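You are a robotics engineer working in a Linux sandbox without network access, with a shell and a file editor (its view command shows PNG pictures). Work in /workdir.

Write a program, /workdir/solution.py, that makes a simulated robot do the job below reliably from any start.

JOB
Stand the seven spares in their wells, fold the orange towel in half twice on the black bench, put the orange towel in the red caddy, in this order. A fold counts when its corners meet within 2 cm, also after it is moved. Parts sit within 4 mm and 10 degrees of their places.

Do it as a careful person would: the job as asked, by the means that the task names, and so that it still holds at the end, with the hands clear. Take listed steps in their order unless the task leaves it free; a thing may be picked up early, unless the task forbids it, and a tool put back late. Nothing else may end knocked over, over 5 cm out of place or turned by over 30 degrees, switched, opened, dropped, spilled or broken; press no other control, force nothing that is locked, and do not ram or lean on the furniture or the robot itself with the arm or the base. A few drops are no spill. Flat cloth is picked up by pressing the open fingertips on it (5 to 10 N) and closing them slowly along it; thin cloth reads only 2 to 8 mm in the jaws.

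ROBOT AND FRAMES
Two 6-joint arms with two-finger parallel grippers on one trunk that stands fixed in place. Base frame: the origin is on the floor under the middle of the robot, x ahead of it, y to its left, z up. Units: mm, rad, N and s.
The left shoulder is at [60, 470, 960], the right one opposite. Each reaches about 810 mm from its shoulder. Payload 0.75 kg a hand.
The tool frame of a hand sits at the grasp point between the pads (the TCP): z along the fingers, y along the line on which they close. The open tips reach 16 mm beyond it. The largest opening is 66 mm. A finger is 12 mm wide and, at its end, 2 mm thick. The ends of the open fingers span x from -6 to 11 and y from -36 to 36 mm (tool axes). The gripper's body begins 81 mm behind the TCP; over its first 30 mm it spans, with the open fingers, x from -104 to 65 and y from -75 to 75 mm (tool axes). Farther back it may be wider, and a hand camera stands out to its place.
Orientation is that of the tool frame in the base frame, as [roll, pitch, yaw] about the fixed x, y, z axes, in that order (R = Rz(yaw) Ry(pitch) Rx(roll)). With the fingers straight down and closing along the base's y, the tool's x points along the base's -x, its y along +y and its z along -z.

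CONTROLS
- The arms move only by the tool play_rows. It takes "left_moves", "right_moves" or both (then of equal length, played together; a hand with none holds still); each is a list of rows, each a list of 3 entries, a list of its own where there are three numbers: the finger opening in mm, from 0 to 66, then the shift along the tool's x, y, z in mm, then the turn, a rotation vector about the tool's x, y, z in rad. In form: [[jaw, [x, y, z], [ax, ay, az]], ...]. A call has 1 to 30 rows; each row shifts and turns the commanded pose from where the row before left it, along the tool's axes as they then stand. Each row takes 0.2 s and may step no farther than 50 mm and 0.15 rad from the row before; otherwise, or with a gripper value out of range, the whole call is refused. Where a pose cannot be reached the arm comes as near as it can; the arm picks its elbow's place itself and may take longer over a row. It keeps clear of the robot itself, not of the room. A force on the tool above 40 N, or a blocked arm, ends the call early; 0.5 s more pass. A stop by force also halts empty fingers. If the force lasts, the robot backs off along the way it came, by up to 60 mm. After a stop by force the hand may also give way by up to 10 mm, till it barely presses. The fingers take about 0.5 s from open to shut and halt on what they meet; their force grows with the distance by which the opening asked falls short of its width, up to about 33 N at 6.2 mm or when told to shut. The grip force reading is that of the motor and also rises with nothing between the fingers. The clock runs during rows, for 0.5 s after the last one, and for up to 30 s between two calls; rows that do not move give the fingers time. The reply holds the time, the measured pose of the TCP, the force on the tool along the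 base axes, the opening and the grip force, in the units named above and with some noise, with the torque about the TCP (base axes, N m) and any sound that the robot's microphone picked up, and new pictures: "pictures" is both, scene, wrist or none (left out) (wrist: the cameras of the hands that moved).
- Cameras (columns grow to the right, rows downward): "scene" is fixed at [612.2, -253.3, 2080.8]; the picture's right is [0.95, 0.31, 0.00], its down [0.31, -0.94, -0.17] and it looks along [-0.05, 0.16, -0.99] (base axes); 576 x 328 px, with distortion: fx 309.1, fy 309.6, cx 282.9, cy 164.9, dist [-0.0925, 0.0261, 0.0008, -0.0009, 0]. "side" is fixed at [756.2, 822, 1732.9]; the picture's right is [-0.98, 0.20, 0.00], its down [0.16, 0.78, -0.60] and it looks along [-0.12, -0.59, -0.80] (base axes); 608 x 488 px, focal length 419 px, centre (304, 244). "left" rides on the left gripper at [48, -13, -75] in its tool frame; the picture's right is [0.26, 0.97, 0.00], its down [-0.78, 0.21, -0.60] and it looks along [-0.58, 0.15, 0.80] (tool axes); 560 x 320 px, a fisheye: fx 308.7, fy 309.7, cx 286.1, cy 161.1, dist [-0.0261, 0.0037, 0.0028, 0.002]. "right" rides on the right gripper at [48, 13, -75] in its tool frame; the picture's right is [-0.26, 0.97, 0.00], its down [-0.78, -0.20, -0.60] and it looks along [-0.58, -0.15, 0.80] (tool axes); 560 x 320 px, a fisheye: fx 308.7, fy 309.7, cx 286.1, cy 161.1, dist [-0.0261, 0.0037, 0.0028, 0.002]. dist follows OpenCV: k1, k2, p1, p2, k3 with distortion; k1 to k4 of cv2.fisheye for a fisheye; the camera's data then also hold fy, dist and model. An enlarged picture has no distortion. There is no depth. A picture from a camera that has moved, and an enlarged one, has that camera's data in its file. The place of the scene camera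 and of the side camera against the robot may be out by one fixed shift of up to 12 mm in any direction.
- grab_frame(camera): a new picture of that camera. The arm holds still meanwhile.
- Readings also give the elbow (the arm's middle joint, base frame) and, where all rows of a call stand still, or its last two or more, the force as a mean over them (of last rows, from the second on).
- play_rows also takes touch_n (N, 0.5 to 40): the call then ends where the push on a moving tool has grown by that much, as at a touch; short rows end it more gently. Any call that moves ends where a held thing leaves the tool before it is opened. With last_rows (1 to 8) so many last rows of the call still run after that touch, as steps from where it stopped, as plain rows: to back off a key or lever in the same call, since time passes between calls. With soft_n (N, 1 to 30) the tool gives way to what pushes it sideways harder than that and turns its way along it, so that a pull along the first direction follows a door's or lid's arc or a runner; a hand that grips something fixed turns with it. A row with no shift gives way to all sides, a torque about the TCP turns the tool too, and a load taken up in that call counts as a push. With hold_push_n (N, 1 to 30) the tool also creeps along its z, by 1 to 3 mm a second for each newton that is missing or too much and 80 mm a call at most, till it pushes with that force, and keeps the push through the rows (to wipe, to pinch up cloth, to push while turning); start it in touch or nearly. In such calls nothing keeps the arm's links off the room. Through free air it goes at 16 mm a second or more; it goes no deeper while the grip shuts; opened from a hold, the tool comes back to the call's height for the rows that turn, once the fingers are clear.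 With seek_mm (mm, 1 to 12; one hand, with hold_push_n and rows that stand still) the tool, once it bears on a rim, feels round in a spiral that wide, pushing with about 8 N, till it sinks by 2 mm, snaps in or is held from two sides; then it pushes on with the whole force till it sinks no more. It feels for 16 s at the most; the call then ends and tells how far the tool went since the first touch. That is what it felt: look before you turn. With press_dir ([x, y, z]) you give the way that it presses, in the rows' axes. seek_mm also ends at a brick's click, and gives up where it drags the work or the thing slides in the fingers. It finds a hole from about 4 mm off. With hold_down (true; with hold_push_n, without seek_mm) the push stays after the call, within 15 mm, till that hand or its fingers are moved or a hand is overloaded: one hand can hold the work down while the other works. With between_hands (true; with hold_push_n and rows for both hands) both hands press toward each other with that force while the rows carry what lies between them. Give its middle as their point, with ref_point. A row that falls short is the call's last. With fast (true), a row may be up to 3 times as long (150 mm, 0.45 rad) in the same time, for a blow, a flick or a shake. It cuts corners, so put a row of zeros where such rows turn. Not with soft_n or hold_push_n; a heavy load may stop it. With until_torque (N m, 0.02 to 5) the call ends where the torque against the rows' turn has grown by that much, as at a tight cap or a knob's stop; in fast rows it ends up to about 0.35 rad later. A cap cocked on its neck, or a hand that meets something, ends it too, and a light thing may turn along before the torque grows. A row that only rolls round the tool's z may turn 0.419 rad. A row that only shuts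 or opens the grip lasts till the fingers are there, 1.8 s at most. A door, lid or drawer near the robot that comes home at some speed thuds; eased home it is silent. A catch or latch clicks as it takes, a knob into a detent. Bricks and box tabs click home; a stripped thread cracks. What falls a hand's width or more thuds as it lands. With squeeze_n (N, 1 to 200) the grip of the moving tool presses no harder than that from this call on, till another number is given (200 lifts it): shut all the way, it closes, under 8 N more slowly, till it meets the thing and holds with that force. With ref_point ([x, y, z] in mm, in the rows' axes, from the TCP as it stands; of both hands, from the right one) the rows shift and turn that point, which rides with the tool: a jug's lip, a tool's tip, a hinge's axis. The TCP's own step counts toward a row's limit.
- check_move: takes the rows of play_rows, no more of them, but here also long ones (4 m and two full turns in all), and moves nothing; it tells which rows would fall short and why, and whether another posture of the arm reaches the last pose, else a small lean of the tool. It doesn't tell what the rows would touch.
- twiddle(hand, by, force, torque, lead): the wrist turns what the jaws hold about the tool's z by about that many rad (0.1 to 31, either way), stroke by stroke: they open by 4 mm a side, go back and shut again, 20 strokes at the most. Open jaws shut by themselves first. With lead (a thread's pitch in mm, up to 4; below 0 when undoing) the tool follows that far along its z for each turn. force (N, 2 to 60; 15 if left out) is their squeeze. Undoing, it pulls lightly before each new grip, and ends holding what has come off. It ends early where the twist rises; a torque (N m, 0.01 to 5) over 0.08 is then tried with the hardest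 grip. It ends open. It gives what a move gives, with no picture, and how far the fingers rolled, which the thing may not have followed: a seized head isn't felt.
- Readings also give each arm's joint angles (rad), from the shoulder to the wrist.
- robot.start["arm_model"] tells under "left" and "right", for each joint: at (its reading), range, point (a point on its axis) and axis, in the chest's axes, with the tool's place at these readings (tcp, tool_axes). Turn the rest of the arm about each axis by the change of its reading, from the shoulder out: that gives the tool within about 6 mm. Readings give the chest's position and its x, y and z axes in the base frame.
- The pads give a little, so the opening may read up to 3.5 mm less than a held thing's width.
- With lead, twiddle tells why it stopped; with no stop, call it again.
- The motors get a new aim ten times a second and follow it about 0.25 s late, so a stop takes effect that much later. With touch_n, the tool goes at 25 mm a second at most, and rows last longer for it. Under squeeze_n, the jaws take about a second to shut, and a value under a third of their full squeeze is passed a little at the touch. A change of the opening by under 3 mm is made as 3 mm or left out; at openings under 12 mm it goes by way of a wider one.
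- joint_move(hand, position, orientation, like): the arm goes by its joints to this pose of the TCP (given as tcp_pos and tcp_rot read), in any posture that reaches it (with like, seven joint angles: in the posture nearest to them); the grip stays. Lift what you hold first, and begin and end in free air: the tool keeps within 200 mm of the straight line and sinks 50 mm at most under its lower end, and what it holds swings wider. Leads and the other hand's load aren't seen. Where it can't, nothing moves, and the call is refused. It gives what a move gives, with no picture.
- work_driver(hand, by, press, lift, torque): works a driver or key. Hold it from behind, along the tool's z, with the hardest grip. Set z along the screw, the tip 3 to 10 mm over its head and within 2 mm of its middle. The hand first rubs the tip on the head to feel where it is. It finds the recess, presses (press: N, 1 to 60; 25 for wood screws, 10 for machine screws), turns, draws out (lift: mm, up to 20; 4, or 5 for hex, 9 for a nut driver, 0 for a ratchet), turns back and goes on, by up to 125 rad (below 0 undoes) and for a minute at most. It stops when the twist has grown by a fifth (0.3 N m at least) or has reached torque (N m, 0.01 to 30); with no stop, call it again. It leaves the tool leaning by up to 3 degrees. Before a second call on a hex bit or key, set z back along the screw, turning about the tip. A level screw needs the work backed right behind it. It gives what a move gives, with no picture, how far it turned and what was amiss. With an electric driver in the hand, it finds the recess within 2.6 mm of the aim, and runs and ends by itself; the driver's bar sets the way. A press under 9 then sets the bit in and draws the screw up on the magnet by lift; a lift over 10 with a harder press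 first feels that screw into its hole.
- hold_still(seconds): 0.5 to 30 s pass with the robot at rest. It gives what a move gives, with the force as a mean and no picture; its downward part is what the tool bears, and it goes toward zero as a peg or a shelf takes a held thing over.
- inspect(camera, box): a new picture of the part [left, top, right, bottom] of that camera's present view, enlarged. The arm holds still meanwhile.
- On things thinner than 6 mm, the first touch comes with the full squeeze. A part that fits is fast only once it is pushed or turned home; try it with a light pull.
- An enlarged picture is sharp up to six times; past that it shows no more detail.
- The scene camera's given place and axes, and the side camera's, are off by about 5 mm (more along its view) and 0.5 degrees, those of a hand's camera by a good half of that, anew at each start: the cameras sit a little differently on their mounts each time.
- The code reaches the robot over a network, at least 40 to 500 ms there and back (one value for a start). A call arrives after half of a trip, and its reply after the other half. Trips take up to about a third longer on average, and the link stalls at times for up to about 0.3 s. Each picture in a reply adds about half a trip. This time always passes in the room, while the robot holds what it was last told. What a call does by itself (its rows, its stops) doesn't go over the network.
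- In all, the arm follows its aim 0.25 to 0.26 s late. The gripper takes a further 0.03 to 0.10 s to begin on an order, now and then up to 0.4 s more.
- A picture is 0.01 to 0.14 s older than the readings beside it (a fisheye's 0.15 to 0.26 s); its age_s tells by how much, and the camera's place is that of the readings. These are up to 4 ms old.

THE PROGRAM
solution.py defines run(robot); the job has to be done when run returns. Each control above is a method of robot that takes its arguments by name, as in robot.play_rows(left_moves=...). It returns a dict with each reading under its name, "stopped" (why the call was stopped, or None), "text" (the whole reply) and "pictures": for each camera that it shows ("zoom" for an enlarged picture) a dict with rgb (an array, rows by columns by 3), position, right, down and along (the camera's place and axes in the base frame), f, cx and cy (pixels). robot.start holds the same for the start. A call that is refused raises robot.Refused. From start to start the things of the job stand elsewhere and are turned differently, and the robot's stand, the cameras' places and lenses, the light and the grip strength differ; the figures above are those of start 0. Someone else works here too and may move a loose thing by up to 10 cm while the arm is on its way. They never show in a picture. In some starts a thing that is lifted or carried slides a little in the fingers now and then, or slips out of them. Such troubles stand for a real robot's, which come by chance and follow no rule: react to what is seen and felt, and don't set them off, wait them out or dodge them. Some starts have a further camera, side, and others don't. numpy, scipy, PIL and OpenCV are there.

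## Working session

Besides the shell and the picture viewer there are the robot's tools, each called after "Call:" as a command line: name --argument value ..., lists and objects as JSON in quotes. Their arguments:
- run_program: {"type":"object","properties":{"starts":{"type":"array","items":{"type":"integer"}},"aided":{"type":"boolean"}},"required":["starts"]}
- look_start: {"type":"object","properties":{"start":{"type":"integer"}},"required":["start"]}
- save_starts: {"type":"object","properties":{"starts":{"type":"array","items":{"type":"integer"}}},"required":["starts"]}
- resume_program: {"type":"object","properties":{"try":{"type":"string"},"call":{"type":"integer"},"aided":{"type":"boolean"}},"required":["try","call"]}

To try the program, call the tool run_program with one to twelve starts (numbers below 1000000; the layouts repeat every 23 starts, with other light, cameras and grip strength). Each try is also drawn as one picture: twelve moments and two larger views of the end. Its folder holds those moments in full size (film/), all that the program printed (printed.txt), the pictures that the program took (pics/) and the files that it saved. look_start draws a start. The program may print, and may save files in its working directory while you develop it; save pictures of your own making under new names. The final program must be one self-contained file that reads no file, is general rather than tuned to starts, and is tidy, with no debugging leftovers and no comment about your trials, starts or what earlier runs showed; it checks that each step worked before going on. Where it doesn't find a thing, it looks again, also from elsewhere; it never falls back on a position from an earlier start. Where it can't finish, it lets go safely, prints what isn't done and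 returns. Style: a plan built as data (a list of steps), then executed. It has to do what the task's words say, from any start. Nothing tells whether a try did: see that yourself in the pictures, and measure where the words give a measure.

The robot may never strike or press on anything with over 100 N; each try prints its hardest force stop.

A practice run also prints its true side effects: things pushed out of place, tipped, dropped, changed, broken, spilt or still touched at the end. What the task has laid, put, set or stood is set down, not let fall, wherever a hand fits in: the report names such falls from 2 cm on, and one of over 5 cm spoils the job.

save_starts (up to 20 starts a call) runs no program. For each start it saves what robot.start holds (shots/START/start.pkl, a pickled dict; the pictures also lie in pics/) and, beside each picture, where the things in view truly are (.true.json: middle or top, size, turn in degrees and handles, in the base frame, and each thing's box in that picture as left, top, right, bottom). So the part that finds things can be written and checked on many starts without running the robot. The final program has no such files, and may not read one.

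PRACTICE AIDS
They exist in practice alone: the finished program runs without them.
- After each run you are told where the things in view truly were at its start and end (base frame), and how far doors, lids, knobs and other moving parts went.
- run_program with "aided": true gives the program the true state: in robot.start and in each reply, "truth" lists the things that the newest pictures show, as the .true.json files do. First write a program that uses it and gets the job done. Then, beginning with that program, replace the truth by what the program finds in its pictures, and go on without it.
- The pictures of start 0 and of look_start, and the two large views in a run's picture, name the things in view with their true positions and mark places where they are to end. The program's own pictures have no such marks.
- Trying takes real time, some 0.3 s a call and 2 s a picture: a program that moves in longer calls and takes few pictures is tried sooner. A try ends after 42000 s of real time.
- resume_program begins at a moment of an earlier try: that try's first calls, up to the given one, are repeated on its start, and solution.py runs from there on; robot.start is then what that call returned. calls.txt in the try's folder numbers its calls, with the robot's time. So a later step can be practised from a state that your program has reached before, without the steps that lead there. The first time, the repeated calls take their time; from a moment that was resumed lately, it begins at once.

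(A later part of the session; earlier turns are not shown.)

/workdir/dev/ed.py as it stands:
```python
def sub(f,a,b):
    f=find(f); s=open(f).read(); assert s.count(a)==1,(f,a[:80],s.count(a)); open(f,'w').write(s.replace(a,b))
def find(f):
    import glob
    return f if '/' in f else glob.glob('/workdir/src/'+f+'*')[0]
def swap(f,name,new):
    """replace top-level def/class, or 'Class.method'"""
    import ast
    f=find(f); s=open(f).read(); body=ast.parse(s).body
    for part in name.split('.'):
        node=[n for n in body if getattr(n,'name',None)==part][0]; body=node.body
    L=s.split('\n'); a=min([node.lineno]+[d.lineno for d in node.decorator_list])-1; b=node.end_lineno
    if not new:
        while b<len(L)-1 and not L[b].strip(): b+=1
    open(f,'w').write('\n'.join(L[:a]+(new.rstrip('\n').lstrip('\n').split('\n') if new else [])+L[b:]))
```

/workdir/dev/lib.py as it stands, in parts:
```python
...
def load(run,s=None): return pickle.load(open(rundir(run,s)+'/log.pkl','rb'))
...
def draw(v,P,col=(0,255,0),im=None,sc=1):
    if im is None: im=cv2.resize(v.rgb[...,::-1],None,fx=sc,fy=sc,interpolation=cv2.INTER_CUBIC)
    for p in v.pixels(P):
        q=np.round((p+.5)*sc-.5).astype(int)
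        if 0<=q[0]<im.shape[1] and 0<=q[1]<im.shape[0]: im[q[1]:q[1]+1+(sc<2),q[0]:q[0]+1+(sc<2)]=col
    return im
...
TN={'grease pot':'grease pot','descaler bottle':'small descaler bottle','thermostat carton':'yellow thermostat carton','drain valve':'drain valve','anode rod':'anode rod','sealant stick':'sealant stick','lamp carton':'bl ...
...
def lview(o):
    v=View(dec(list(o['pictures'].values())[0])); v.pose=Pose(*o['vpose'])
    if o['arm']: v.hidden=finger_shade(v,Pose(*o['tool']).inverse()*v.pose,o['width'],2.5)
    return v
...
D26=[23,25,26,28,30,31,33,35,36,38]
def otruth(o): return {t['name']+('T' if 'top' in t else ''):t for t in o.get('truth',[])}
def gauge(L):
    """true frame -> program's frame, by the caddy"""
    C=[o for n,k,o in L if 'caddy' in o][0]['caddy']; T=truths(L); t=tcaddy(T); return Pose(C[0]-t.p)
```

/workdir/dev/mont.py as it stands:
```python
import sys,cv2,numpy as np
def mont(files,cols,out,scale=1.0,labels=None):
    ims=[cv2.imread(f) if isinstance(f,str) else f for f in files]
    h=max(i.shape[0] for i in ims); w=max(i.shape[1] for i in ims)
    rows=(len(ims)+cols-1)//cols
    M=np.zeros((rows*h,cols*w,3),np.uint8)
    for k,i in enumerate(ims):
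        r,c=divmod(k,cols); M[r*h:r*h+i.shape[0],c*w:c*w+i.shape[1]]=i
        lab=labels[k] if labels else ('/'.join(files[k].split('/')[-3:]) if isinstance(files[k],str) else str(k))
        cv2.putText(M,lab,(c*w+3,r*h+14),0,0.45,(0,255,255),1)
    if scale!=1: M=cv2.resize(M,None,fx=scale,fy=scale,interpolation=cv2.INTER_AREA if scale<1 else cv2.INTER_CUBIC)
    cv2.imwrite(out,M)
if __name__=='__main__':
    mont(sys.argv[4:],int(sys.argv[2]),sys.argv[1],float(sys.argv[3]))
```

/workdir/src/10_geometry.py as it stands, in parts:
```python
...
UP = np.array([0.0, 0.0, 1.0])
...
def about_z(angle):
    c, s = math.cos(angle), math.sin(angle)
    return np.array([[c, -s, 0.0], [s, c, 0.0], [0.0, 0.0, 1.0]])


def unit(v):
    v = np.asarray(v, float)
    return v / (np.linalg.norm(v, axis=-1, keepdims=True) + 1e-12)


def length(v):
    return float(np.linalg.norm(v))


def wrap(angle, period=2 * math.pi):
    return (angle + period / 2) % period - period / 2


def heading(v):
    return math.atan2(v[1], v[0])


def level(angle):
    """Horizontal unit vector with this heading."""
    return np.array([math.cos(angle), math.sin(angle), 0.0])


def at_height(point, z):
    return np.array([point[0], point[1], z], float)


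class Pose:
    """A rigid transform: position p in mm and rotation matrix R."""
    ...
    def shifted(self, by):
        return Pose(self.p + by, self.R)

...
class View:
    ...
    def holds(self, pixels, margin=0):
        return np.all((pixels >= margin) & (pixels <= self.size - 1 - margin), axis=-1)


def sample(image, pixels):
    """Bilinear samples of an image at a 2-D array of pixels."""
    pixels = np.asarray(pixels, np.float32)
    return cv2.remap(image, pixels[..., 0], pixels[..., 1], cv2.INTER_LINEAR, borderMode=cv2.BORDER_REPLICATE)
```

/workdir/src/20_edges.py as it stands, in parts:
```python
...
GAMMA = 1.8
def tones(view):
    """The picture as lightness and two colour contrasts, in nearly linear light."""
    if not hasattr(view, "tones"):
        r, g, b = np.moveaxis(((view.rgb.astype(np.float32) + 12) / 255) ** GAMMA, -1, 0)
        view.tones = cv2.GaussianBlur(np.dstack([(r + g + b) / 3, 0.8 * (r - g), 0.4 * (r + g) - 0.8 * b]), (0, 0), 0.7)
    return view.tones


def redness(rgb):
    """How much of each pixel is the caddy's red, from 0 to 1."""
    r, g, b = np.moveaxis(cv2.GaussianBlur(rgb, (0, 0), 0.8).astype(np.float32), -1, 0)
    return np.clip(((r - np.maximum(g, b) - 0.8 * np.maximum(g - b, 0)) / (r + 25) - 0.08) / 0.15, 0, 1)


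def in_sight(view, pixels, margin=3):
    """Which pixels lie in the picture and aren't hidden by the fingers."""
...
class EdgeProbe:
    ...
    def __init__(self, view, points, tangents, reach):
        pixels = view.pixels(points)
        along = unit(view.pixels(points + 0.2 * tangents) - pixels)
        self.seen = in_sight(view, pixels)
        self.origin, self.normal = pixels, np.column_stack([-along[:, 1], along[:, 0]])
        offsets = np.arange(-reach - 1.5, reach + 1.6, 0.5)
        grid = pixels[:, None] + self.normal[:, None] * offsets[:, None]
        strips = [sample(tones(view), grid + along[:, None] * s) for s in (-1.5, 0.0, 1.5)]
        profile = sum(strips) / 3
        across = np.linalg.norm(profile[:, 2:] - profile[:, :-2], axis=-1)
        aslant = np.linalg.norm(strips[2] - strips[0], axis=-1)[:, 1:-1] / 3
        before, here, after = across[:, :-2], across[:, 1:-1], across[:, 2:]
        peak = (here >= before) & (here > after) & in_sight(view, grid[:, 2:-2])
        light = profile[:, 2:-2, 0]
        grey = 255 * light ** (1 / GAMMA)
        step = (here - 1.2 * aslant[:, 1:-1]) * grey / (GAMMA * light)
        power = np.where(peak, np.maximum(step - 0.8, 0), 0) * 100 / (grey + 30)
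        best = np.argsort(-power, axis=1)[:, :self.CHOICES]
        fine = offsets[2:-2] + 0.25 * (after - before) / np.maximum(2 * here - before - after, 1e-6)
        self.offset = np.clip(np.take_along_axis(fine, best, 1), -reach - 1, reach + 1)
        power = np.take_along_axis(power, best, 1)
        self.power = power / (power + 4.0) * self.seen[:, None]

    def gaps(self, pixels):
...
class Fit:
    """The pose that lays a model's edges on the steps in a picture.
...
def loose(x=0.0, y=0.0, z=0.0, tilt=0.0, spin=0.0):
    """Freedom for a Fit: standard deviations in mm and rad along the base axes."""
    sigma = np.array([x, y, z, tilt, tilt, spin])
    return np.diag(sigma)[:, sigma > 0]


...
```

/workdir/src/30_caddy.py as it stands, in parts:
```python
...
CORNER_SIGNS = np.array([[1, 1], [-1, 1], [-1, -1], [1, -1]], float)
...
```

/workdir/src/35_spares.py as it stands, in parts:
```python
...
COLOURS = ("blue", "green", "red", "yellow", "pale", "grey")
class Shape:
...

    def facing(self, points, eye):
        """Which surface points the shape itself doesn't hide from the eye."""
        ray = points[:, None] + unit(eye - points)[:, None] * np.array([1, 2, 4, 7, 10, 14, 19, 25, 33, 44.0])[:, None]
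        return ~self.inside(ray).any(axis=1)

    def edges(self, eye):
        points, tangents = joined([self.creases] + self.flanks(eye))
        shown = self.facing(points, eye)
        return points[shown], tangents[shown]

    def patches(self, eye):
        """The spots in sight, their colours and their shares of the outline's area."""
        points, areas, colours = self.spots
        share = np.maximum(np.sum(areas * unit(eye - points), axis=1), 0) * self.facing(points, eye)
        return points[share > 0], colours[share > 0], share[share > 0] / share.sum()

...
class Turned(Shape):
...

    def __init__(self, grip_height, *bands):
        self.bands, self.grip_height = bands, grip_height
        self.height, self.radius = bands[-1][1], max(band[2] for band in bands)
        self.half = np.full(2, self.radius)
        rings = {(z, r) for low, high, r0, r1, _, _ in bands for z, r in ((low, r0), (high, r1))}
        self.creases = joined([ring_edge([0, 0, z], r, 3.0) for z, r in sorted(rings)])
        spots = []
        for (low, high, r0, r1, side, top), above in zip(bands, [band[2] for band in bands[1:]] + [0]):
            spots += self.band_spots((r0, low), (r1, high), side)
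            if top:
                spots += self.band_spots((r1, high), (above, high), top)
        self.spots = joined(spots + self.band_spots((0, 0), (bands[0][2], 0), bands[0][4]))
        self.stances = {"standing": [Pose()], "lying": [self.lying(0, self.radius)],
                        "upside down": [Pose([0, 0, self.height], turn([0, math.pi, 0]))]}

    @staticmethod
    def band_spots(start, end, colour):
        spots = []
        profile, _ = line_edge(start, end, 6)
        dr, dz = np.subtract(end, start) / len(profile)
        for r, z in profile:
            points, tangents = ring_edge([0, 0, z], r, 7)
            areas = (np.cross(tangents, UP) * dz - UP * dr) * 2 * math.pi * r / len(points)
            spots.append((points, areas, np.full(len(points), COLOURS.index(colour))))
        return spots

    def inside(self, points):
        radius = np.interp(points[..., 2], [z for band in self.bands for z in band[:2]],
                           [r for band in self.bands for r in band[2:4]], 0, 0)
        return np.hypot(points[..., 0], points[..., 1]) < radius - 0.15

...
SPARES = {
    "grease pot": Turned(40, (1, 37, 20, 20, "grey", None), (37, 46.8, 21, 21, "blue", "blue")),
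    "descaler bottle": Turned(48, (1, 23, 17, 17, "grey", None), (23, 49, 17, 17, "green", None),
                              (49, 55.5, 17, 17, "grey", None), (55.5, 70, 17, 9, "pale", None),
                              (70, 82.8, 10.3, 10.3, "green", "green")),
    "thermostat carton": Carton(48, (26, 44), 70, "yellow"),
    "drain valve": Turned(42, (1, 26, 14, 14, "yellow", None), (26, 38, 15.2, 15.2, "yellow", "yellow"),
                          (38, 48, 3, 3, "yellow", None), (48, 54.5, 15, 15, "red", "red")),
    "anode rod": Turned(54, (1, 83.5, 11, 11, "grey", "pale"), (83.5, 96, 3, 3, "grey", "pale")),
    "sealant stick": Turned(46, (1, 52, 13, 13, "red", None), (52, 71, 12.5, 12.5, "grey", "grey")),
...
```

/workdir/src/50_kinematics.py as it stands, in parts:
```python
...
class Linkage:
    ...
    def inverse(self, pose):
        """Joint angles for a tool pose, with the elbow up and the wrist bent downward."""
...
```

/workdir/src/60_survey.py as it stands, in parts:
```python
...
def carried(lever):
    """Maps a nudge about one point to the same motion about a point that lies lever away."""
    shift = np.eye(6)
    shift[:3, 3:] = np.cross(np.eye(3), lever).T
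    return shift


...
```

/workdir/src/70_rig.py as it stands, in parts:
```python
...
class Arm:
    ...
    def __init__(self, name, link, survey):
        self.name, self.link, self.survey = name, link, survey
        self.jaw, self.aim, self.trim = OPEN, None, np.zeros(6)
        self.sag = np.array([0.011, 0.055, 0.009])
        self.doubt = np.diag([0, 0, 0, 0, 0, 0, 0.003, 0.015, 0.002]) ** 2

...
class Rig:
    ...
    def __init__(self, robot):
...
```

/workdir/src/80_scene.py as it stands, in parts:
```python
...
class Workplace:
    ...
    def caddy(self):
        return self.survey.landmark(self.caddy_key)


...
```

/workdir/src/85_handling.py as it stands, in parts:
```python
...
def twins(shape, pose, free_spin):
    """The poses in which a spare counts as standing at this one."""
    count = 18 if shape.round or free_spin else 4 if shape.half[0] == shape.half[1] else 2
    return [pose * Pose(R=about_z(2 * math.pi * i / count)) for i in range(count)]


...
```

View /workdir/view/a.png

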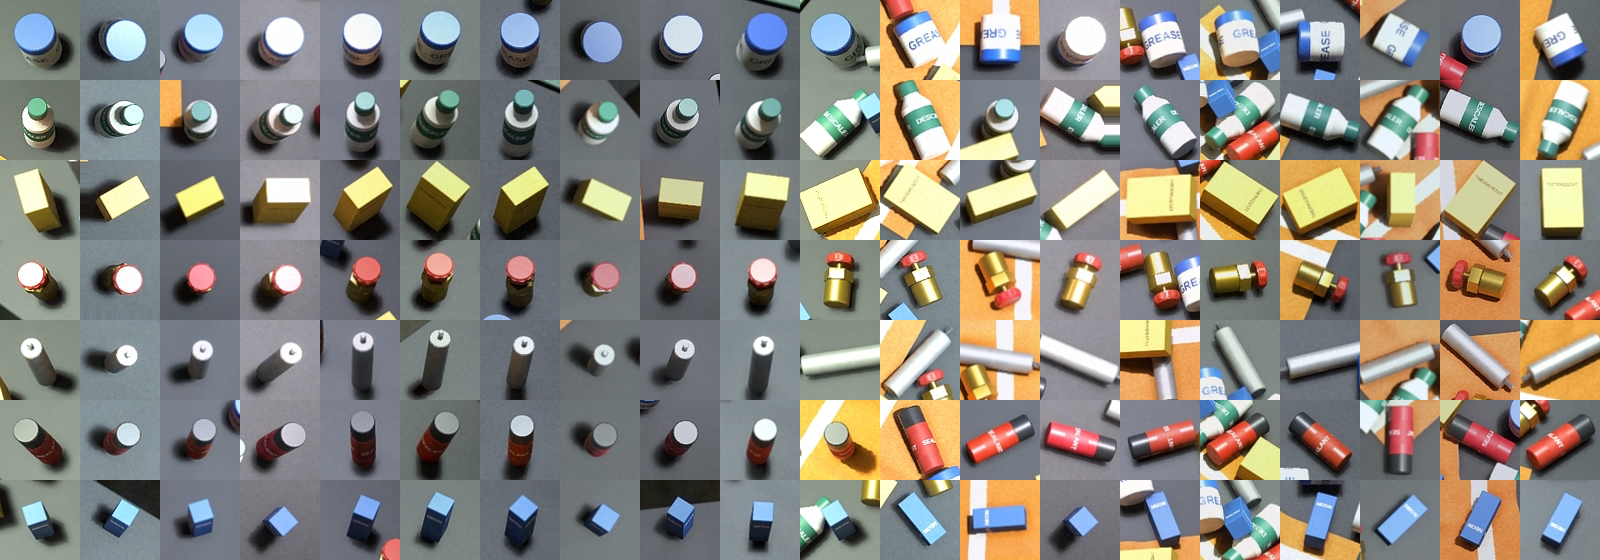

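```bash
cd /workdir && cat > src/37_spotting.py <<'E'
# ---------------------------------------------------------------- spotting the spares in pictures

HUES = {"blue": (218, 35), "green": (150, 45), "red": (0, 26), "yellow": (48, 24)}  # middle and reach, degrees
DIRECTIONS = 8
LIKELY = 0.28  # likeness from which a spare counts as recognised


def ramp(x, low, high):
    return np.clip((x - low) / (high - low), 0, 1)


def balanced(view):
    """The picture scaled, channel by channel, so that the bench's grey is 1."""
    rgb = cv2.GaussianBlur(view.rgb, (0, 0), 0.8).astype(np.float32)
    some = rgb[::5, ::5].reshape(-1, 3)
    some = np.vstack([some[(some.min(axis=1) > 35) & (some.max(axis=1) < 235)], [100, 100, 100]])
    casts, cast = np.log(some / some.mean(axis=1, keepdims=True)), np.zeros(3)
    for within in (0.25, 0.12):
        distance = np.linalg.norm(casts - cast, axis=1)
        greys = distance <= max(within, distance.min())
        cast = np.median(casts[greys], axis=0)
    return rgb / (np.exp(cast) * np.median(some[greys])).astype(np.float32)


def colour_maps(view):
    """For each of COLOURS, how well each pixel agrees with it; glare half agrees with all."""
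    if not hasattr(view, "colours"):
        hue, saturation, value = np.moveaxis(cv2.cvtColor(balanced(view), cv2.COLOR_RGB2HSV), -1, 0)
        saturation = saturation * value / (value + 0.12)
        grey, bright = ramp(saturation, 0.45, 0.2), ramp(value, 1.1, 1.6)
        maps = {"grey": grey, "pale": grey * (0.5 + 0.5 * bright)}
        for colour, (middle, reach) in HUES.items():
            agrees = ramp(np.abs(wrap(hue - middle, 360)), reach, reach / 2) * ramp(saturation, 0.06, 0.2)
            maps[colour] = np.maximum(agrees, 0.6 * ramp(saturation, 0.25, 0.12) * bright)
        view.colours = np.array([maps[colour] for colour in COLOURS])
    return view.colours


def edge_maps(view, slack):
    """For each direction, how strong an edge runs that way within slack pixels of each pixel."""
    known = vars(view).setdefault("edges", {})
    if slack not in known:
        picture = tones(view)
        dx, dy = (cv2.Sobel(picture, -1, *order) / 4 for order in ((1, 0), (0, 1)))
        xx, yy, xy = (np.sum(a * b, axis=2) for a, b in ((dx, dx), (dy, dy), (dx, dy)))
        power = step_power(np.sqrt(np.hypot(xx - yy, 2 * xy)), picture[..., 0])
        double = np.arctan2(-2 * xy, yy - xx)
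        disc = cv2.getStructuringElement(cv2.MORPH_ELLIPSE, (2 * slack + 1, 2 * slack + 1))
        known[slack] = np.array([cv2.dilate(power * ramp(np.cos(double - 2 * math.pi * i / DIRECTIONS), 0.55, 0.9), disc)
                                 for i in range(DIRECTIONS)])
    return known[slack]


def looked_up(view, maps, layers, pixels):
    """The maps' values at these pixels, and which of the pixels are in sight."""
    at = np.clip(np.round(pixels), 0, view.size - 1).astype(int)
    seen = in_sight(view, pixels)
    return maps[layers, at[..., 1], at[..., 0]] * seen, seen


def colour_match(view, shape, pose, shifts=np.zeros((1, 3))):
    """How well the picture shows each of a spare's colours in its place, for each shift of its pose."""
    points, colours, shares = shape.patches(pose.inverse()(view.pose.p))
    agrees, seen = looked_up(view, colour_maps(view), colours, view.pixels(pose(points) + shifts[:, None]))
    parts = (colours[:, None] == np.unique(colours)) * shares[:, None]
    areas = seen @ parts + 1e-9
    weights = np.sqrt(areas)
    return np.exp(np.sum(weights * np.log(0.05 + agrees @ parts / areas), axis=1) / weights.sum(axis=1))


def edge_match(view, maps, shape, pose, shifts):
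    """How well the picture shows a spare's edges, for each shift of its pose."""
    points, tangents = (column[::2] for column in shape.edges(pose.inverse()(view.pose.p)))
    along = view.pixels(pose(points + tangents)) - view.pixels(pose(points))
    layers = np.round(np.arctan2(along[:, 1], along[:, 0]) * DIRECTIONS / math.pi).astype(int) % DIRECTIONS
    power, seen = looked_up(view, maps, layers, view.pixels(pose(points) + shifts[:, None]))
    return power.sum(axis=1) / np.maximum(seen.sum(axis=1), 0.7 * len(points))


def fit_spare(view, name, anchor, freedom):
    """The best fit of a spare near where it is expected, with its likeness by edges and colours."""
    shape, scale = SPARES[name], view.focal[0] / length(anchor.p - view.pose.p)
    reaches = [reach for reach in (24, 14, 8, 5) if reach < 2 * scale * length(freedom[:2])] + [4, 2.5]
    fit = Fit(view, shape.edges, anchor, freedom, reaches)
    fit.colour = float(colour_match(view, shape, fit.pose)[0])
    fit.likeness = fit.score * fit.colour * min(fit.share / 0.6, 1) / shape.clearness
    return fit


def spot_spare(view, name, places, stances, count=4):
    """The best fits of a spare that rests in one of these stances on any of these places, best first."""
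    shape, found = SPARES[name], []
    pixels = view.pixels(places + 25 * UP)
    places, pixels = places[view.holds(pixels)], pixels[view.holds(pixels)]
    if len(places) == 0:
        return []
    far = float(np.median(np.linalg.norm(places - view.pose.p, axis=1)))
    slack = int(np.clip(round(1.6 * view.focal[0] / far), 1, 5))
    maps = edge_maps(view, slack)
    busy = cv2.blur(np.sort(maps[:, ::3, ::3], axis=0)[-1] ** 2, (9 * slack, 9 * slack))
    places = places[busy[(pixels[:, 1] / 3).astype(int), (pixels[:, 0] / 3).astype(int)] > 0.06]
    cells = np.floor(places[:, :2] / min(far / 6, 100)) @ [1, 1000]
    for cell in np.unique(cells):
        middle = places[cells == cell].mean(axis=0)
        shifts = places[cells == cell] - middle
        for rest in shape.rests(stances):
            pose = rest.shifted(middle)
            scores = edge_match(view, maps, shape, pose, shifts)
            best = np.argsort(-scores)[:12]
            if scores[best[0]] > 0.3:
                scores = scores[best] * colour_match(view, shape, pose, shifts[best])
                found.append((scores.max(), pose.shifted(shifts[best[np.argmax(scores)]])))
    fits = []
    for _, pose in sorted(found, key=lambda f: -f[0]):
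        if sum(length(shape.middle(pose) - shape.middle(fit.pose)) < 20 for fit in fits) < 2:
            freedom = carried(pose.p - shape.middle(pose)) @ loose(2.5, 2.5, 1.5, 0.02, 0.1)
            fits.append(fit_spare(view, name, pose, freedom))
            if len(fits) == 2 * count:
                break
    return sorted(fits, key=lambda fit: -fit.likeness)


E
cd dev && python3 - <<'E'
from ed import *
sub('20','''        light = profile[:, 2:-2, 0]
        grey = 255 * light ** (1 / GAMMA)
        step = (here - 1.2 * aslant[:, 1:-1]) * grey / (GAMMA * light)
        power = np.where(peak, np.maximum(step - 0.8, 0), 0) * 100 / (grey + 30)
''','''        power = peak * step_power(here - 1.2 * aslant[:, 1:-1], profile[:, 2:-2, 0])
''')
sub('20','''        power = np.take_along_axis(power, best, 1)
        self.power = power / (power + 4.0) * self.seen[:, None]
''','''        self.power = np.take_along_axis(power, best, 1) * self.seen[:, None]
''')
sub('20','''def redness(rgb):''','''def step_power(step, light):
    """How clearly a step in the tones stands out from the grain, from 0 to 1."""
    grey = 255 * light ** (1 / GAMMA)
    power = np.maximum(step * grey / (GAMMA * light) - 0.8, 0) * 100 / (grey + 30)
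    return power / (power + 4.0)


def redness(rgb):''')
sub('35','''    def facing(self, points, eye):''','''    clearness = 1.0  # how much of its edges a picture shows

    def middle(self, pose):
        return pose(UP * self.height / 2)

    def rests(self, stances):
        """Its poses on a level surface in these stances, turned every way that looks different."""
        poses = []
        for stance in stances:
            period = self.period(stance)
            count = max(1, int(round(period / math.radians(10 if stance == "lying" else 15))))
            poses += [Pose(R=about_z(period * i / count)) * pose for pose in self.stances[stance] for i in range(count)]
        return poses

    def facing(self, points, eye):''')
sub('35','''    def __init__(self, grip_height, *bands):
        self.bands, self.grip_height = bands, grip_height''','''    def __init__(self, grip_height, *bands, clearness=1.0):
        self.bands, self.grip_height, self.clearness = bands, grip_height, clearness''')
sub('35','''    @staticmethod
    def band_spots''','''    def period(self, stance):
        return 2 * math.pi if stance == "lying" else 0.0

    @staticmethod
    def band_spots''')
sub('35','''    def inside(self, points):
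        return np.all(''','''    def period(self, stance):
        return math.pi / 2 if stance == "standing" and self.half[0] == self.half[1] else math.pi

    def inside(self, points):
        return np.all(''')
sub('35','''(48, 54.5, 15, 15, "red", "red")),''','''(48, 54.5, 15, 15, "red", "red"), clearness=0.7),''')
sub('35','''(83.5, 96, 3, 3, "grey", "pale")),''','''(83.5, 96, 3, 3, "grey", "pale"), clearness=0.9),''')
sub('10','''def sample(image, pixels):''','''def stitched(views):
    """One picture out of several enlarged ones from a camera that stands still."""
    whole = copy.copy(views[0])
    whole.focal = np.mean([view.focal for view in views], axis=0)
    corners = np.array([(corner - view.centre) / view.focal for view in views for corner in (0, view.size - 1)])
    whole.centre = -corners.min(axis=0) * whole.focal
    whole.size = np.ceil(np.ptp(corners, axis=0) * whole.focal).astype(int)
    total = np.zeros((*whole.size[::-1], 4), np.float32)
    for view in views:
        scale = whole.focal / view.focal
        weight = np.outer(*[np.minimum(np.arange(n), np.arange(n)[::-1]) for n in view.size[::-1]]) ** 2.0
        layer = np.dstack([view.rgb * weight[..., None], weight]).astype(np.float32)
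        total += cv2.warpAffine(layer, np.column_stack([np.diag(scale), whole.centre - scale * view.centre]),
                                tuple(whole.size.tolist()))
    covered = total[..., 3:] > 0
    whole.rgb = np.where(covered, total[..., :3] / np.maximum(total[..., 3:], 1e-9), 0).round().astype(np.uint8)
    whole.hidden = cv2.dilate((~covered).astype(np.uint8), np.ones((13, 13)))
    return whole


def sample(image, pixels):''')
E
cat > t14.py <<'E'
from lib import *
import time
def grid(C,step=4):
    return C(np.array([(x,y,0) for x in np.arange(-200,400,step) for y in np.arange(165,940,step)]))
for s in map(int,sys.argv[2:]):
    L=load(26,s); G=gauge(L); ph=int(sys.argv[1])
    t=[o for n,k,o in L if o.get('what')=='tile' and o['phase']==ph]; v=stitched([lview(o) for o in t]); T={}
    for o in t: T.update(otruth(o))
    C=Pose(*t[0]['caddy']); P=grid(C); t0=time.time(); im=None; out=''
    for nm,sh in SPARES.items():
        F=spot_spare(v,nm,P,['standing'] if ph==0 else ['standing','lying','upside down']); c=G(T[TN[nm]]['centre'])
        e=[length((sh.middle(f.pose)-c)[:2]) for f in F]; ok=[f for f,d in zip(F,e) if d<14]; bad=[f for f,d in zip(F,e) if d>=14]
        out+=' | %s %.2f/%.2f%s'%(nm[:4],ok[0].likeness if ok else 0,bad[0].likeness if bad else 0,'' if e[0]<14 and abs(np.degrees(np.arccos(F[0].pose.R[2,2]))-T[TN[nm]]['tilt'])<25 else ' X%d'%T[TN[nm]]['tilt'])
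        f=F[0]; im=draw(v,f.pose(sh.edges(f.pose.inverse()(v.pose.p))[0]),im=im)
    print(s,v.size,'%.0fs'%(time.time()-t0),out); cv2.imwrite(f'/workdir/view/m{s}_{ph}.png',im)
E
python3 t14.py 0 23 25 26 28 30 & python3 t14.py 0 31 33 35 36 38; wait
```

```text
Traceback (most recent call last):
  File "/workdir/dev/t14.py", line 11, in <module>
    F=spot_spare(v,nm,P,['standing'] if ph==0 else ['standing','lying','upside down']); c=G(T[TN[nm]]['centre'])
  File "/workdir/src/37_spotting.py", line 120, in spot_spare
    return sorted(fits, key=lambda fit: -fit.likeness)
  File "/workdir/src/37_spotting.py", line 120, in <lambda>
    return sorted(fits, key=lambda fit: -fit.likeness)
                                         ^^^^^^^^^^^^
AttributeError: 'Fit' object has no attribute 'likeness'. Did you mean: 'firmness'?
Traceback (most recent call last):
  File "/workdir/dev/t14.py", line 11, in <module>
    F=spot_spare(v,nm,P,['standing'] if ph==0 else ['standing','lying','upside down']); c=G(T[TN[nm]]['centre'])
  File "/workdir/src/37_spotting.py", line 120, in spot_spare
    return sorted(fits, key=lambda fit: -fit.likeness)
  File "/workdir/src/37_spotting.py", line 120, in <lambda>
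    return sorted(fits, key=lambda fit: -fit.likeness)
                                         ^^^^^^^^^^^^
AttributeError: 'Fit' object has no attribute 'likeness'. Did you mean: 'firmness'?
```

```bash
cd /workdir/dev && python3 -c "
from ed import *
swap('85','fit_spare','')"; export OMP_NUM_THREADS=1 OPENBLAS_NUM_THREADS=1; python3 t14.py 0 23 25 26 28 30 & python3 t14.py 0 31 33 35 36 38; wait
```

```text
31 [1592  991] 3s  | grea 0.53/0.18 | desc 0.52/0.09 | ther 0.75/0.36 | drai 0.64/0.13 | anod 0.69/0.23 | seal 0.65/0.15 | lamp 0.68/0.21
33 [1289 1180] 3s  | grea 0.52/0.13 | desc 0.58/0.09 | ther 0.72/0.36 | drai 0.59/0.13 | anod 0.54/0.22 | seal 0.60/0.14 | lamp 0.56/0.24
35 [1358 1200] 2s  | grea 0.48/0.13 | desc 0.46/0.11 | ther 0.61/0.13 | drai 0.37/0.18 | anod 0.47/0.31 | seal 0.52/0.17 | lamp 0.50/0.26
36 [1498  765] 2s  | grea 0.36/0.17 | desc 0.50/0.18 | ther 0.78/0.31 | drai 0.29/0.20 | anod 0.58/0.30 | seal 0.58/0.37 | lamp 0.59/0.35
38 [1113 1256] 2s  | grea 0.59/0.14 | desc 0.42/0.09 | ther 0.70/0.43 | drai 0.51/0.14 | anod 0.63/0.26 | seal 0.64/0.25 | lamp 0.59/0.25
23 [1481 1084] 2s  | grea 0.57/0.16 | desc 0.44/0.11 | ther 0.59/0.46 | drai 0.44/0.21 | anod 0.62/0.19 | seal 0.67/0.23 | lamp 0.59/0.22
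25 [1487 1075] 3s  | grea 0.33/0.18 | desc 0.50/0.16 | ther 0.75/0.50 | drai 0.33/0.23 | anod 0.58/0.31 | seal 0.56/0.23 | lamp 0.46/0.17
26 [1509  772] 2s  | grea 0.33/0.16 | desc 0.47/0.14 | ther 0.69/0.44 | drai 0.37/0.17 | anod 0.50/0.30 | seal 0.58/0.22 | lamp 0.50/0.27
28 [1638  830] 4s  | grea 0.40/0.15 | desc 0.38/0.12 | ther 0.54/0.50 | drai 0.29/0.19 | anod 0.62/0.24 | seal 0.64/0.26 | lamp 0.43/0.16
30 [ 978 1197] 2s  | grea 0.35/0.14 | desc 0.49/0.15 | ther 0.73/0.39 | drai 0.54/0.15 | anod 0.69/0.24 | seal 0.63/0.14 | lamp 0.62/0.19
```

```bash
cd /workdir/dev && python3 - <<'E'
from ed import *
sub('37','''def colour_maps(view):''','''def rarity(view):
    """For each pixel, how far its colour is too rare in the picture to be that of the towel or the caddy."""
    bins = tuple(np.moveaxis(cv2.GaussianBlur(view.rgb, (0, 0), 1.5) // 8, -1, 0))
    counts = np.bincount(np.ravel_multi_index(bins, (32,) * 3).ravel(), minlength=32 ** 3).reshape((32,) * 3)
    area = 27 * ndimage.uniform_filter(counts.astype(float), 3) * (OVERHEAD_RANGE / view.focal[0]) ** 2
    return 1 - 0.7 * ramp(area, 2500, 5000).astype(np.float32)[bins]


def colour_maps(view):''')
sub('37','''        maps = {"grey": grey,''','''        rare = rarity(view) if view.source[0] == "scene" else 1
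        maps = {"grey": grey,''')
sub('37','np.maximum(agrees, 0.6','np.maximum(agrees * rare, 0.6')
sub('37','DIRECTIONS = 8\n','DIRECTIONS = 8\nOVERHEAD_RANGE = 1400.0\n')
sub('/workdir/dev/lib.py',"v.pose=Pose(*o['vpose'])\n","v.pose=Pose(*o['vpose']); v.source=(o['arm'] or 'scene',None,None)\n")
E
export OMP_NUM_THREADS=1 OPENBLAS_NUM_THREADS=1; python3 t14.py 0 23 25 26 28 38 & python3 t14.py 1 31 33 35 36 38; wait;  python3 t14.py 1 23 25 26 & python3 t14.py 1 28 30; wait
```

```text
23 [1481 1084] 2s  | grea 0.57/0.15 | desc 0.43/0.11 | ther 0.57/0.31 | drai 0.34/0.17 | anod 0.62/0.19 | seal 0.63/0.23 | lamp 0.55/0.22
25 [1487 1075] 3s  | grea 0.33/0.18 | desc 0.43/0.16 | ther 0.43/0.19 | drai 0.23/0.22 | anod 0.58/0.31 | seal 0.54/0.23 | lamp 0.46/0.17
26 [1509  772] 2s  | grea 0.33/0.16 | desc 0.45/0.14 | ther 0.55/0.26 | drai 0.37/0.15 | anod 0.50/0.30 | seal 0.56/0.22 | lamp 0.49/0.27
28 [1638  830] 4s  | grea 0.40/0.15 | desc 0.35/0.12 | ther 0.53/0.24 | drai 0.25/0.18 | anod 0.62/0.24 | seal 0.61/0.26 | lamp 0.42/0.16
38 [1113 1256] 2s  | grea 0.59/0.13 | desc 0.40/0.09 | ther 0.69/0.26 | drai 0.34/0.15 | anod 0.63/0.26 | seal 0.63/0.25 | lamp 0.47/0.25
31 [1592  991] 31s  | grea 0.47/0.25 | desc 0.27/0.15 | ther 0.25/0.17 | drai 0.46/0.20 | anod 0.40/0.22 | seal 0.49/0.21 | lamp 0.17/0.17 X48
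33 [1289 1180] 34s  | grea 0.46/0.22 | desc 0.39/0.19 | ther 0.66/0.32 | drai 0.44/0.23 | anod 0.50/0.30 | seal 0.46/0.24 | lamp 0.57/0.28 X99
35 [1358 1200] 16s  | grea 0.50/0.25 | desc 0.36/0.17 | ther 0.52/0.29 | drai 0.32/0.22 | anod 0.47/0.35 | seal 0.33/0.19 | lamp 0.65/0.30
36 [1498  765] 17s  | grea 0.38/0.22 | desc 0.29/0.15 | ther 0.59/0.20 | drai 0.55/0.15 | anod 0.50/0.26 | seal 0.51/0.37 | lamp 0.59/0.34
38 [1113 1256] 20s  | grea 0.49/0.26 | desc 0.37/0.13 | ther 0.34/0.29 | drai 0.49/0.18 | anod 0.49/0.33 | seal 0.44/0.13 | lamp 0.58/0.38 X90
28 [1638  830] 38s  | grea 0.26/0.25 X180 | desc 0.37/0.15 | ther 0.43/0.18 | drai 0.38/0.19 | anod 0.30/0.33 X90 | seal 0.36/0.28 | lamp 0.42/0.29
30 [ 978 1197] 18s  | grea 0.54/0.23 | desc 0.37/0.16 | ther 0.22/0.27 X67 | drai 0.43/0.19 | anod 0.00/0.39 X91 | seal 0.49/0.22 | lamp 0.43/0.20
23 [1481 1084] 18s  | grea 0.54/0.28 | desc 0.34/0.23 | ther 0.31/0.27 | drai 0.52/0.31 | anod 0.28/0.32 X90 | seal 0.51/0.27 | lamp 0.56/0.26
25 [1487 1075] 32s  | grea 0.37/0.22 | desc 0.39/0.13 | ther 0.29/0.22 | drai 0.50/0.22 | anod 0.51/0.27 | seal 0.43/0.25 | lamp 0.52/0.24
26 [1509  772] 17s  | grea 0.31/0.16 | desc 0.24/0.11 | ther 0.45/0.23 | drai 0.47/0.24 | anod 0.43/0.23 | seal 0.49/0.32 | lamp 0.59/0.32
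```

```bash
cd /workdir/dev && python3 - <<'E'
from ed import *
sub('37','''        rare = rarity(view) if view.source[0] == "scene" else 1''','''        rare = np.where((saturation > 0.33) & (value > 0.9), rarity(view), 1) if view.source[0] == "scene" else 1''')
E
cat > t15.py <<'E'
from lib import *
import time
def disc(c,r,step):
    g=np.arange(-r,r+.1,step); return c+np.array([(x,y,0) for x in g for y in g if x*x+y*y<=r*r])
what=sys.argv[1]; ims=[];lab=[]
for s in D26:
    L=load(26,s); G=gauge(L); out=''; t0=time.time()
    for n,k,o in L:
        if o.get('what')==what:
          v=lview(o); T=otruth(o)
          for nm in [o['name']]:
            if TN[nm] not in T: continue
            sh=SPARES[nm]; c=G(T[TN[nm]]['centre']); F=spot_spare(v,nm,disc(at_height(c,o['bench']),int(sys.argv[2]),3.5),['standing','lying','upside down'])
            if not F: out+=' | none'; continue
            f=F[0]; e=[length((sh.middle(f.pose)-c)[:2])<14 and abs(np.degrees(np.arccos(f.pose.R[2,2]))-T[TN[nm]]['tilt'])<25 for f in F]; ok=[f for f,d in zip(F,e) if d]; bad=[f for f,d in zip(F,e) if not d]
            out+=' | %s %.2f/%.2f%s'%(nm[:4],ok[0].likeness if ok else 0,bad[0].likeness if bad else 0,'' if e[0] else ' X')
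            if not e[0] or f.likeness<.25:
                im=draw(v,f.pose(sh.edges(f.pose.inverse()(v.pose.p))[0])); ims.append(cv2.getRectSubPix(im,(200,200),tuple(map(float,v.pixels(c))))); lab.append('%d %s %.2f %.2f'%(s,nm[:4],f.score,f.colour))
    print(s,'%.0fs'%(time.time()-t0),out)
if ims: mont(ims[:24],8,f'/workdir/view/{what}.png',labels=lab)
E
export OMP_NUM_THREADS=1 OPENBLAS_NUM_THREADS=1; python3 t15.py high 35 > /tmp/a & python3 t15.py dropped 35; wait; cat /tmp/a
```

```text
23 2s  | seal 0.36/0.11 | lamp 0.45/0.14 | drai 0.50/0.21 | grea 0.53/0.14 | none | anod 0.40/0.32 | desc 0.43/0.10
25 2s  | seal 0.00/0.04 X | ther 0.70/0.66 | grea 0.41/0.14 | desc 0.09/0.07 | drai 0.30/0.18 | anod 0.00/0.33 X | lamp 0.05/0.13 X
26 2s  | anod 0.45/0.19 | desc 0.52/0.19 | lamp 0.63/0.17 | ther 0.47/0.21 | seal 0.54/0.20 | grea 0.50/0.22 | drai 0.43/0.14
28 1s  | none | ther 0.56/0.37 | drai 0.00/0.09 X | desc 0.33/0.16 | seal 0.61/0.17
30 2s  | lamp 0.47/0.23 | anod 0.40/0.25 | seal 0.57/0.30 | drai 0.03/0.07 X | ther 0.34/0.21 | grea 0.47/0.20 | desc 0.38/0.12
31 1s  | drai 0.44/0.13 | desc 0.00/0.02 X | grea 0.35/0.12 | none | seal 0.52/0.29 | lamp 0.00/0.25 X | ther 0.45/0.28
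33 2s  | desc 0.45/0.18 | seal 0.00/0.31 X | drai 0.39/0.20 | ther 0.47/0.35 | anod 0.43/0.23 | grea 0.24/0.17 | lamp 0.00/0.14 X
35 2s  | grea 0.00/0.18 X | drai 0.51/0.05 | seal 0.50/0.15 | anod 0.55/0.32 | ther 0.38/0.27 | desc 0.43/0.12
36 1s  | desc 0.38/0.16 | ther 0.00/0.28 X | none | seal 0.55/0.40 | grea 0.65/0.11 | anod 0.17/0.21 X | lamp 0.71/0.46
38 2s  | anod 0.62/0.07 | grea 0.53/0.22 | seal 0.58/0.33 | drai 0.48/0.12 | ther 0.72/0.39 | desc 0.00/0.03 X | lamp 0.55/0.44
23 2s  | seal 0.61/0.10 | lamp 0.43/0.19 | drai 0.48/0.08 | grea 0.64/0.13 | ther 0.71/0.29 | anod 0.53/0.22 | none
25 2s  | seal 0.49/0.24 | ther 0.68/0.35 | grea 0.38/0.11 | desc 0.45/0.15 | drai 0.49/0.08 | anod 0.45/0.26 | lamp 0.43/0.14
26 2s  | anod 0.38/0.31 | desc 0.52/0.14 | lamp 0.24/0.11 | ther 0.00/0.10 X | seal 0.53/0.14 | grea 0.59/0.13 | drai 0.09/0.02
28 2s  | grea 0.58/0.18 | ther 0.71/0.17 | drai 0.33/0.11 | desc 0.47/0.14 | seal 0.48/0.12
30 2s  | lamp 0.55/0.24 | anod 0.49/0.39 | seal 0.56/0.10 | drai 0.50/0.10 | ther 0.80/0.42 | grea 0.38/0.34 | desc 0.55/0.22
31 2s  | drai 0.51/0.08 | desc 0.52/0.20 | grea 0.54/0.21 | anod 0.28/0.36 X | seal 0.43/0.13 | lamp 0.57/0.17 | ther 0.71/0.36
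33 2s  | desc 0.59/0.19 | seal 0.58/0.13 | drai 0.39/0.12 | ther 0.59/0.26 | anod 0.58/0.32 | grea 0.61/0.15 | lamp 0.69/0.28
35 2s  | grea 0.43/0.10 | drai 0.38/0.09 | seal 0.53/0.12 | anod 0.49/0.23 | ther 0.70/0.20 | desc 0.54/0.20
36 2s  | desc 0.55/0.19 | ther 0.68/0.17 | drai 0.42/0.07 | seal 0.50/0.13 | grea 0.51/0.16 | anod 0.54/0.29 | lamp 0.60/0.16
38 2s  | anod 0.43/0.24 | grea 0.64/0.10 | seal 0.54/0.12 | drai 0.36/0.06 | ther 0.68/0.26 | desc 0.51/0.16 | lamp 0.62/0.25
```

View /workdir/view/dropped.png

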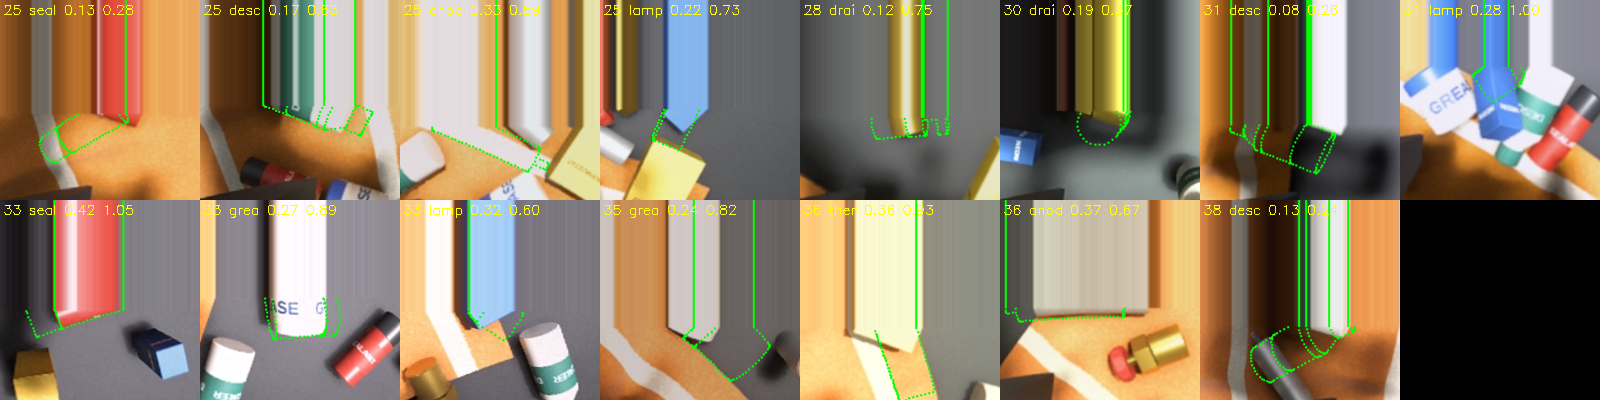

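```bash
cd /workdir && cat > src/38_cloth.py <<'E'
# ---------------------------------------------------------------- the bench and the towel in pictures

TOWEL_LENGTH, TOWEL_WIDTH = 400.0, 250.0
STRIPE_FROM_END = 50.0


class Plan:
    """A level grid of points, to see a picture as if from straight above."""

    def __init__(self, frame, half, step):
        self.frame, self.step, self.low = frame, step, -np.array(half, float)
        x, y = np.meshgrid(*[np.arange(-h, h + step / 2, step) for h in half])
        self.points = frame(np.dstack([x, y, 0 * x]))

    def of(self, view, image):
        pixels = view.pixels(self.points)
        return (sample(image, pixels).T * in_sight(view, pixels, 1).T).T

    def place(self, cells):
        cells = np.reshape(cells, (-1, 2))
        return self.frame(np.column_stack([cells * self.step + self.low, np.zeros(len(cells))]))

    def at(self, image, points):
        return sample(image, (self.frame.inverse()(points)[None, :, :2] - self.low) / self.step)[0]

    def disc(self, radius):
        size = 2 * int(radius / self.step) + 1
        return cv2.getStructuringElement(cv2.MORPH_ELLIPSE, (size, size))


class Outline:
    """Four corners, counterclockwise from the near right one; the long sides are the near and the far one."""

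    def __init__(self, corners):
        self.corners = np.array(corners, float)
        self.middle = self.corners.mean(axis=0)
        a, b, c, d = self.corners
        self.along = unit(c + d - a - b)
        self.across = np.cross(self.along, UP)
        self.length = float((c + d - a - b) @ self.along / 2)
        self.widths = np.array([b - a, c - d]) @ self.across

    @classmethod
    def around(cls, points, away):
        """The least rectangle round the points, with its near side opposite to the direction away."""
        middle, sides, angle = cv2.minAreaRect(points[:, :2].astype(np.float32))
        across = level(math.radians(angle + 90 * (sides[0] > sides[1])))
        frame = Pose(at_height(middle, points[0, 2]), about_z(heading(across * np.sign(across @ away))))
        return cls(frame(np.column_stack([-CORNER_SIGNS * sorted(sides) / 2, np.zeros(4)])))

    def depth(self, points):
        """How far inside the points lie; negative outside."""
        inward = np.cross(UP, unit(np.roll(self.corners, -1, axis=0) - self.corners))
        return np.min(np.asarray(points) @ inward.T - np.sum(self.corners * inward, axis=1), axis=-1)


def largest_blob(mask):
    _, labels, stats, _ = cv2.connectedComponentsWithStats(mask.astype(np.uint8), connectivity=4)
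    return labels == 1 + (np.argmax(stats[1:, cv2.CC_STAT_AREA]) if len(stats) > 1 else 0)


def orangeness(view):
    """How much of each pixel is the towel's orange, from 0 to 1."""
    if not hasattr(view, "orange"):
        r, g, b = np.moveaxis(balanced(view) + 0.12, -1, 0)
        view.orange = ramp((g - b) / g, 0.08, 0.22) * ramp((g - b) / np.maximum(r - b, 1e-3), 0.22, 0.34) * (r > 0.9 * g)
    return view.orange.astype(np.float32)


def spot_bench(view, plan):
    """The bench's top: the widest stretch of even grey."""
    picture = np.log(cv2.GaussianBlur(plan.of(view, balanced(view)), (0, 0), 0.8) + 0.15)
    slope = np.linalg.norm([cv2.Sobel(picture, -1, *order) for order in ((1, 0), (0, 1))], axis=(0, 3))
    even = (slope < 0.3) & (np.ptp(picture, axis=2) < 0.12) & (picture[..., 1] > -0.7)
    top = largest_blob(cv2.morphologyEx(cv2.medianBlur(even.astype(np.uint8), 3), cv2.MORPH_OPEN, plan.disc(12)))
    return top,even


E
cd dev && cat > t16.py <<'E'
from lib import *
ims=[]; ims2=[]
for s in D26:
    L=load(26,s); G=gauge(L); o=[o for n,k,o in L if o.get('what')=='wide'][0]; v=lview(o); C=Pose(*o['caddy'])
    pl=Plan(Pose([500,0,o['bench']]),(600,900),4); top,even=spot_bench(v,pl)
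    im=pl.of(v,v.rgb)[...,::-1].copy(); im[even,0]=200; im[top,1]=200; im[pl.of(v,orangeness(v))>.5]=(255,0,255); ims.append(im)
mont(ims,5,'/workdir/view/a.png')
E
python3 t16.py
```

```text
(no output)
```

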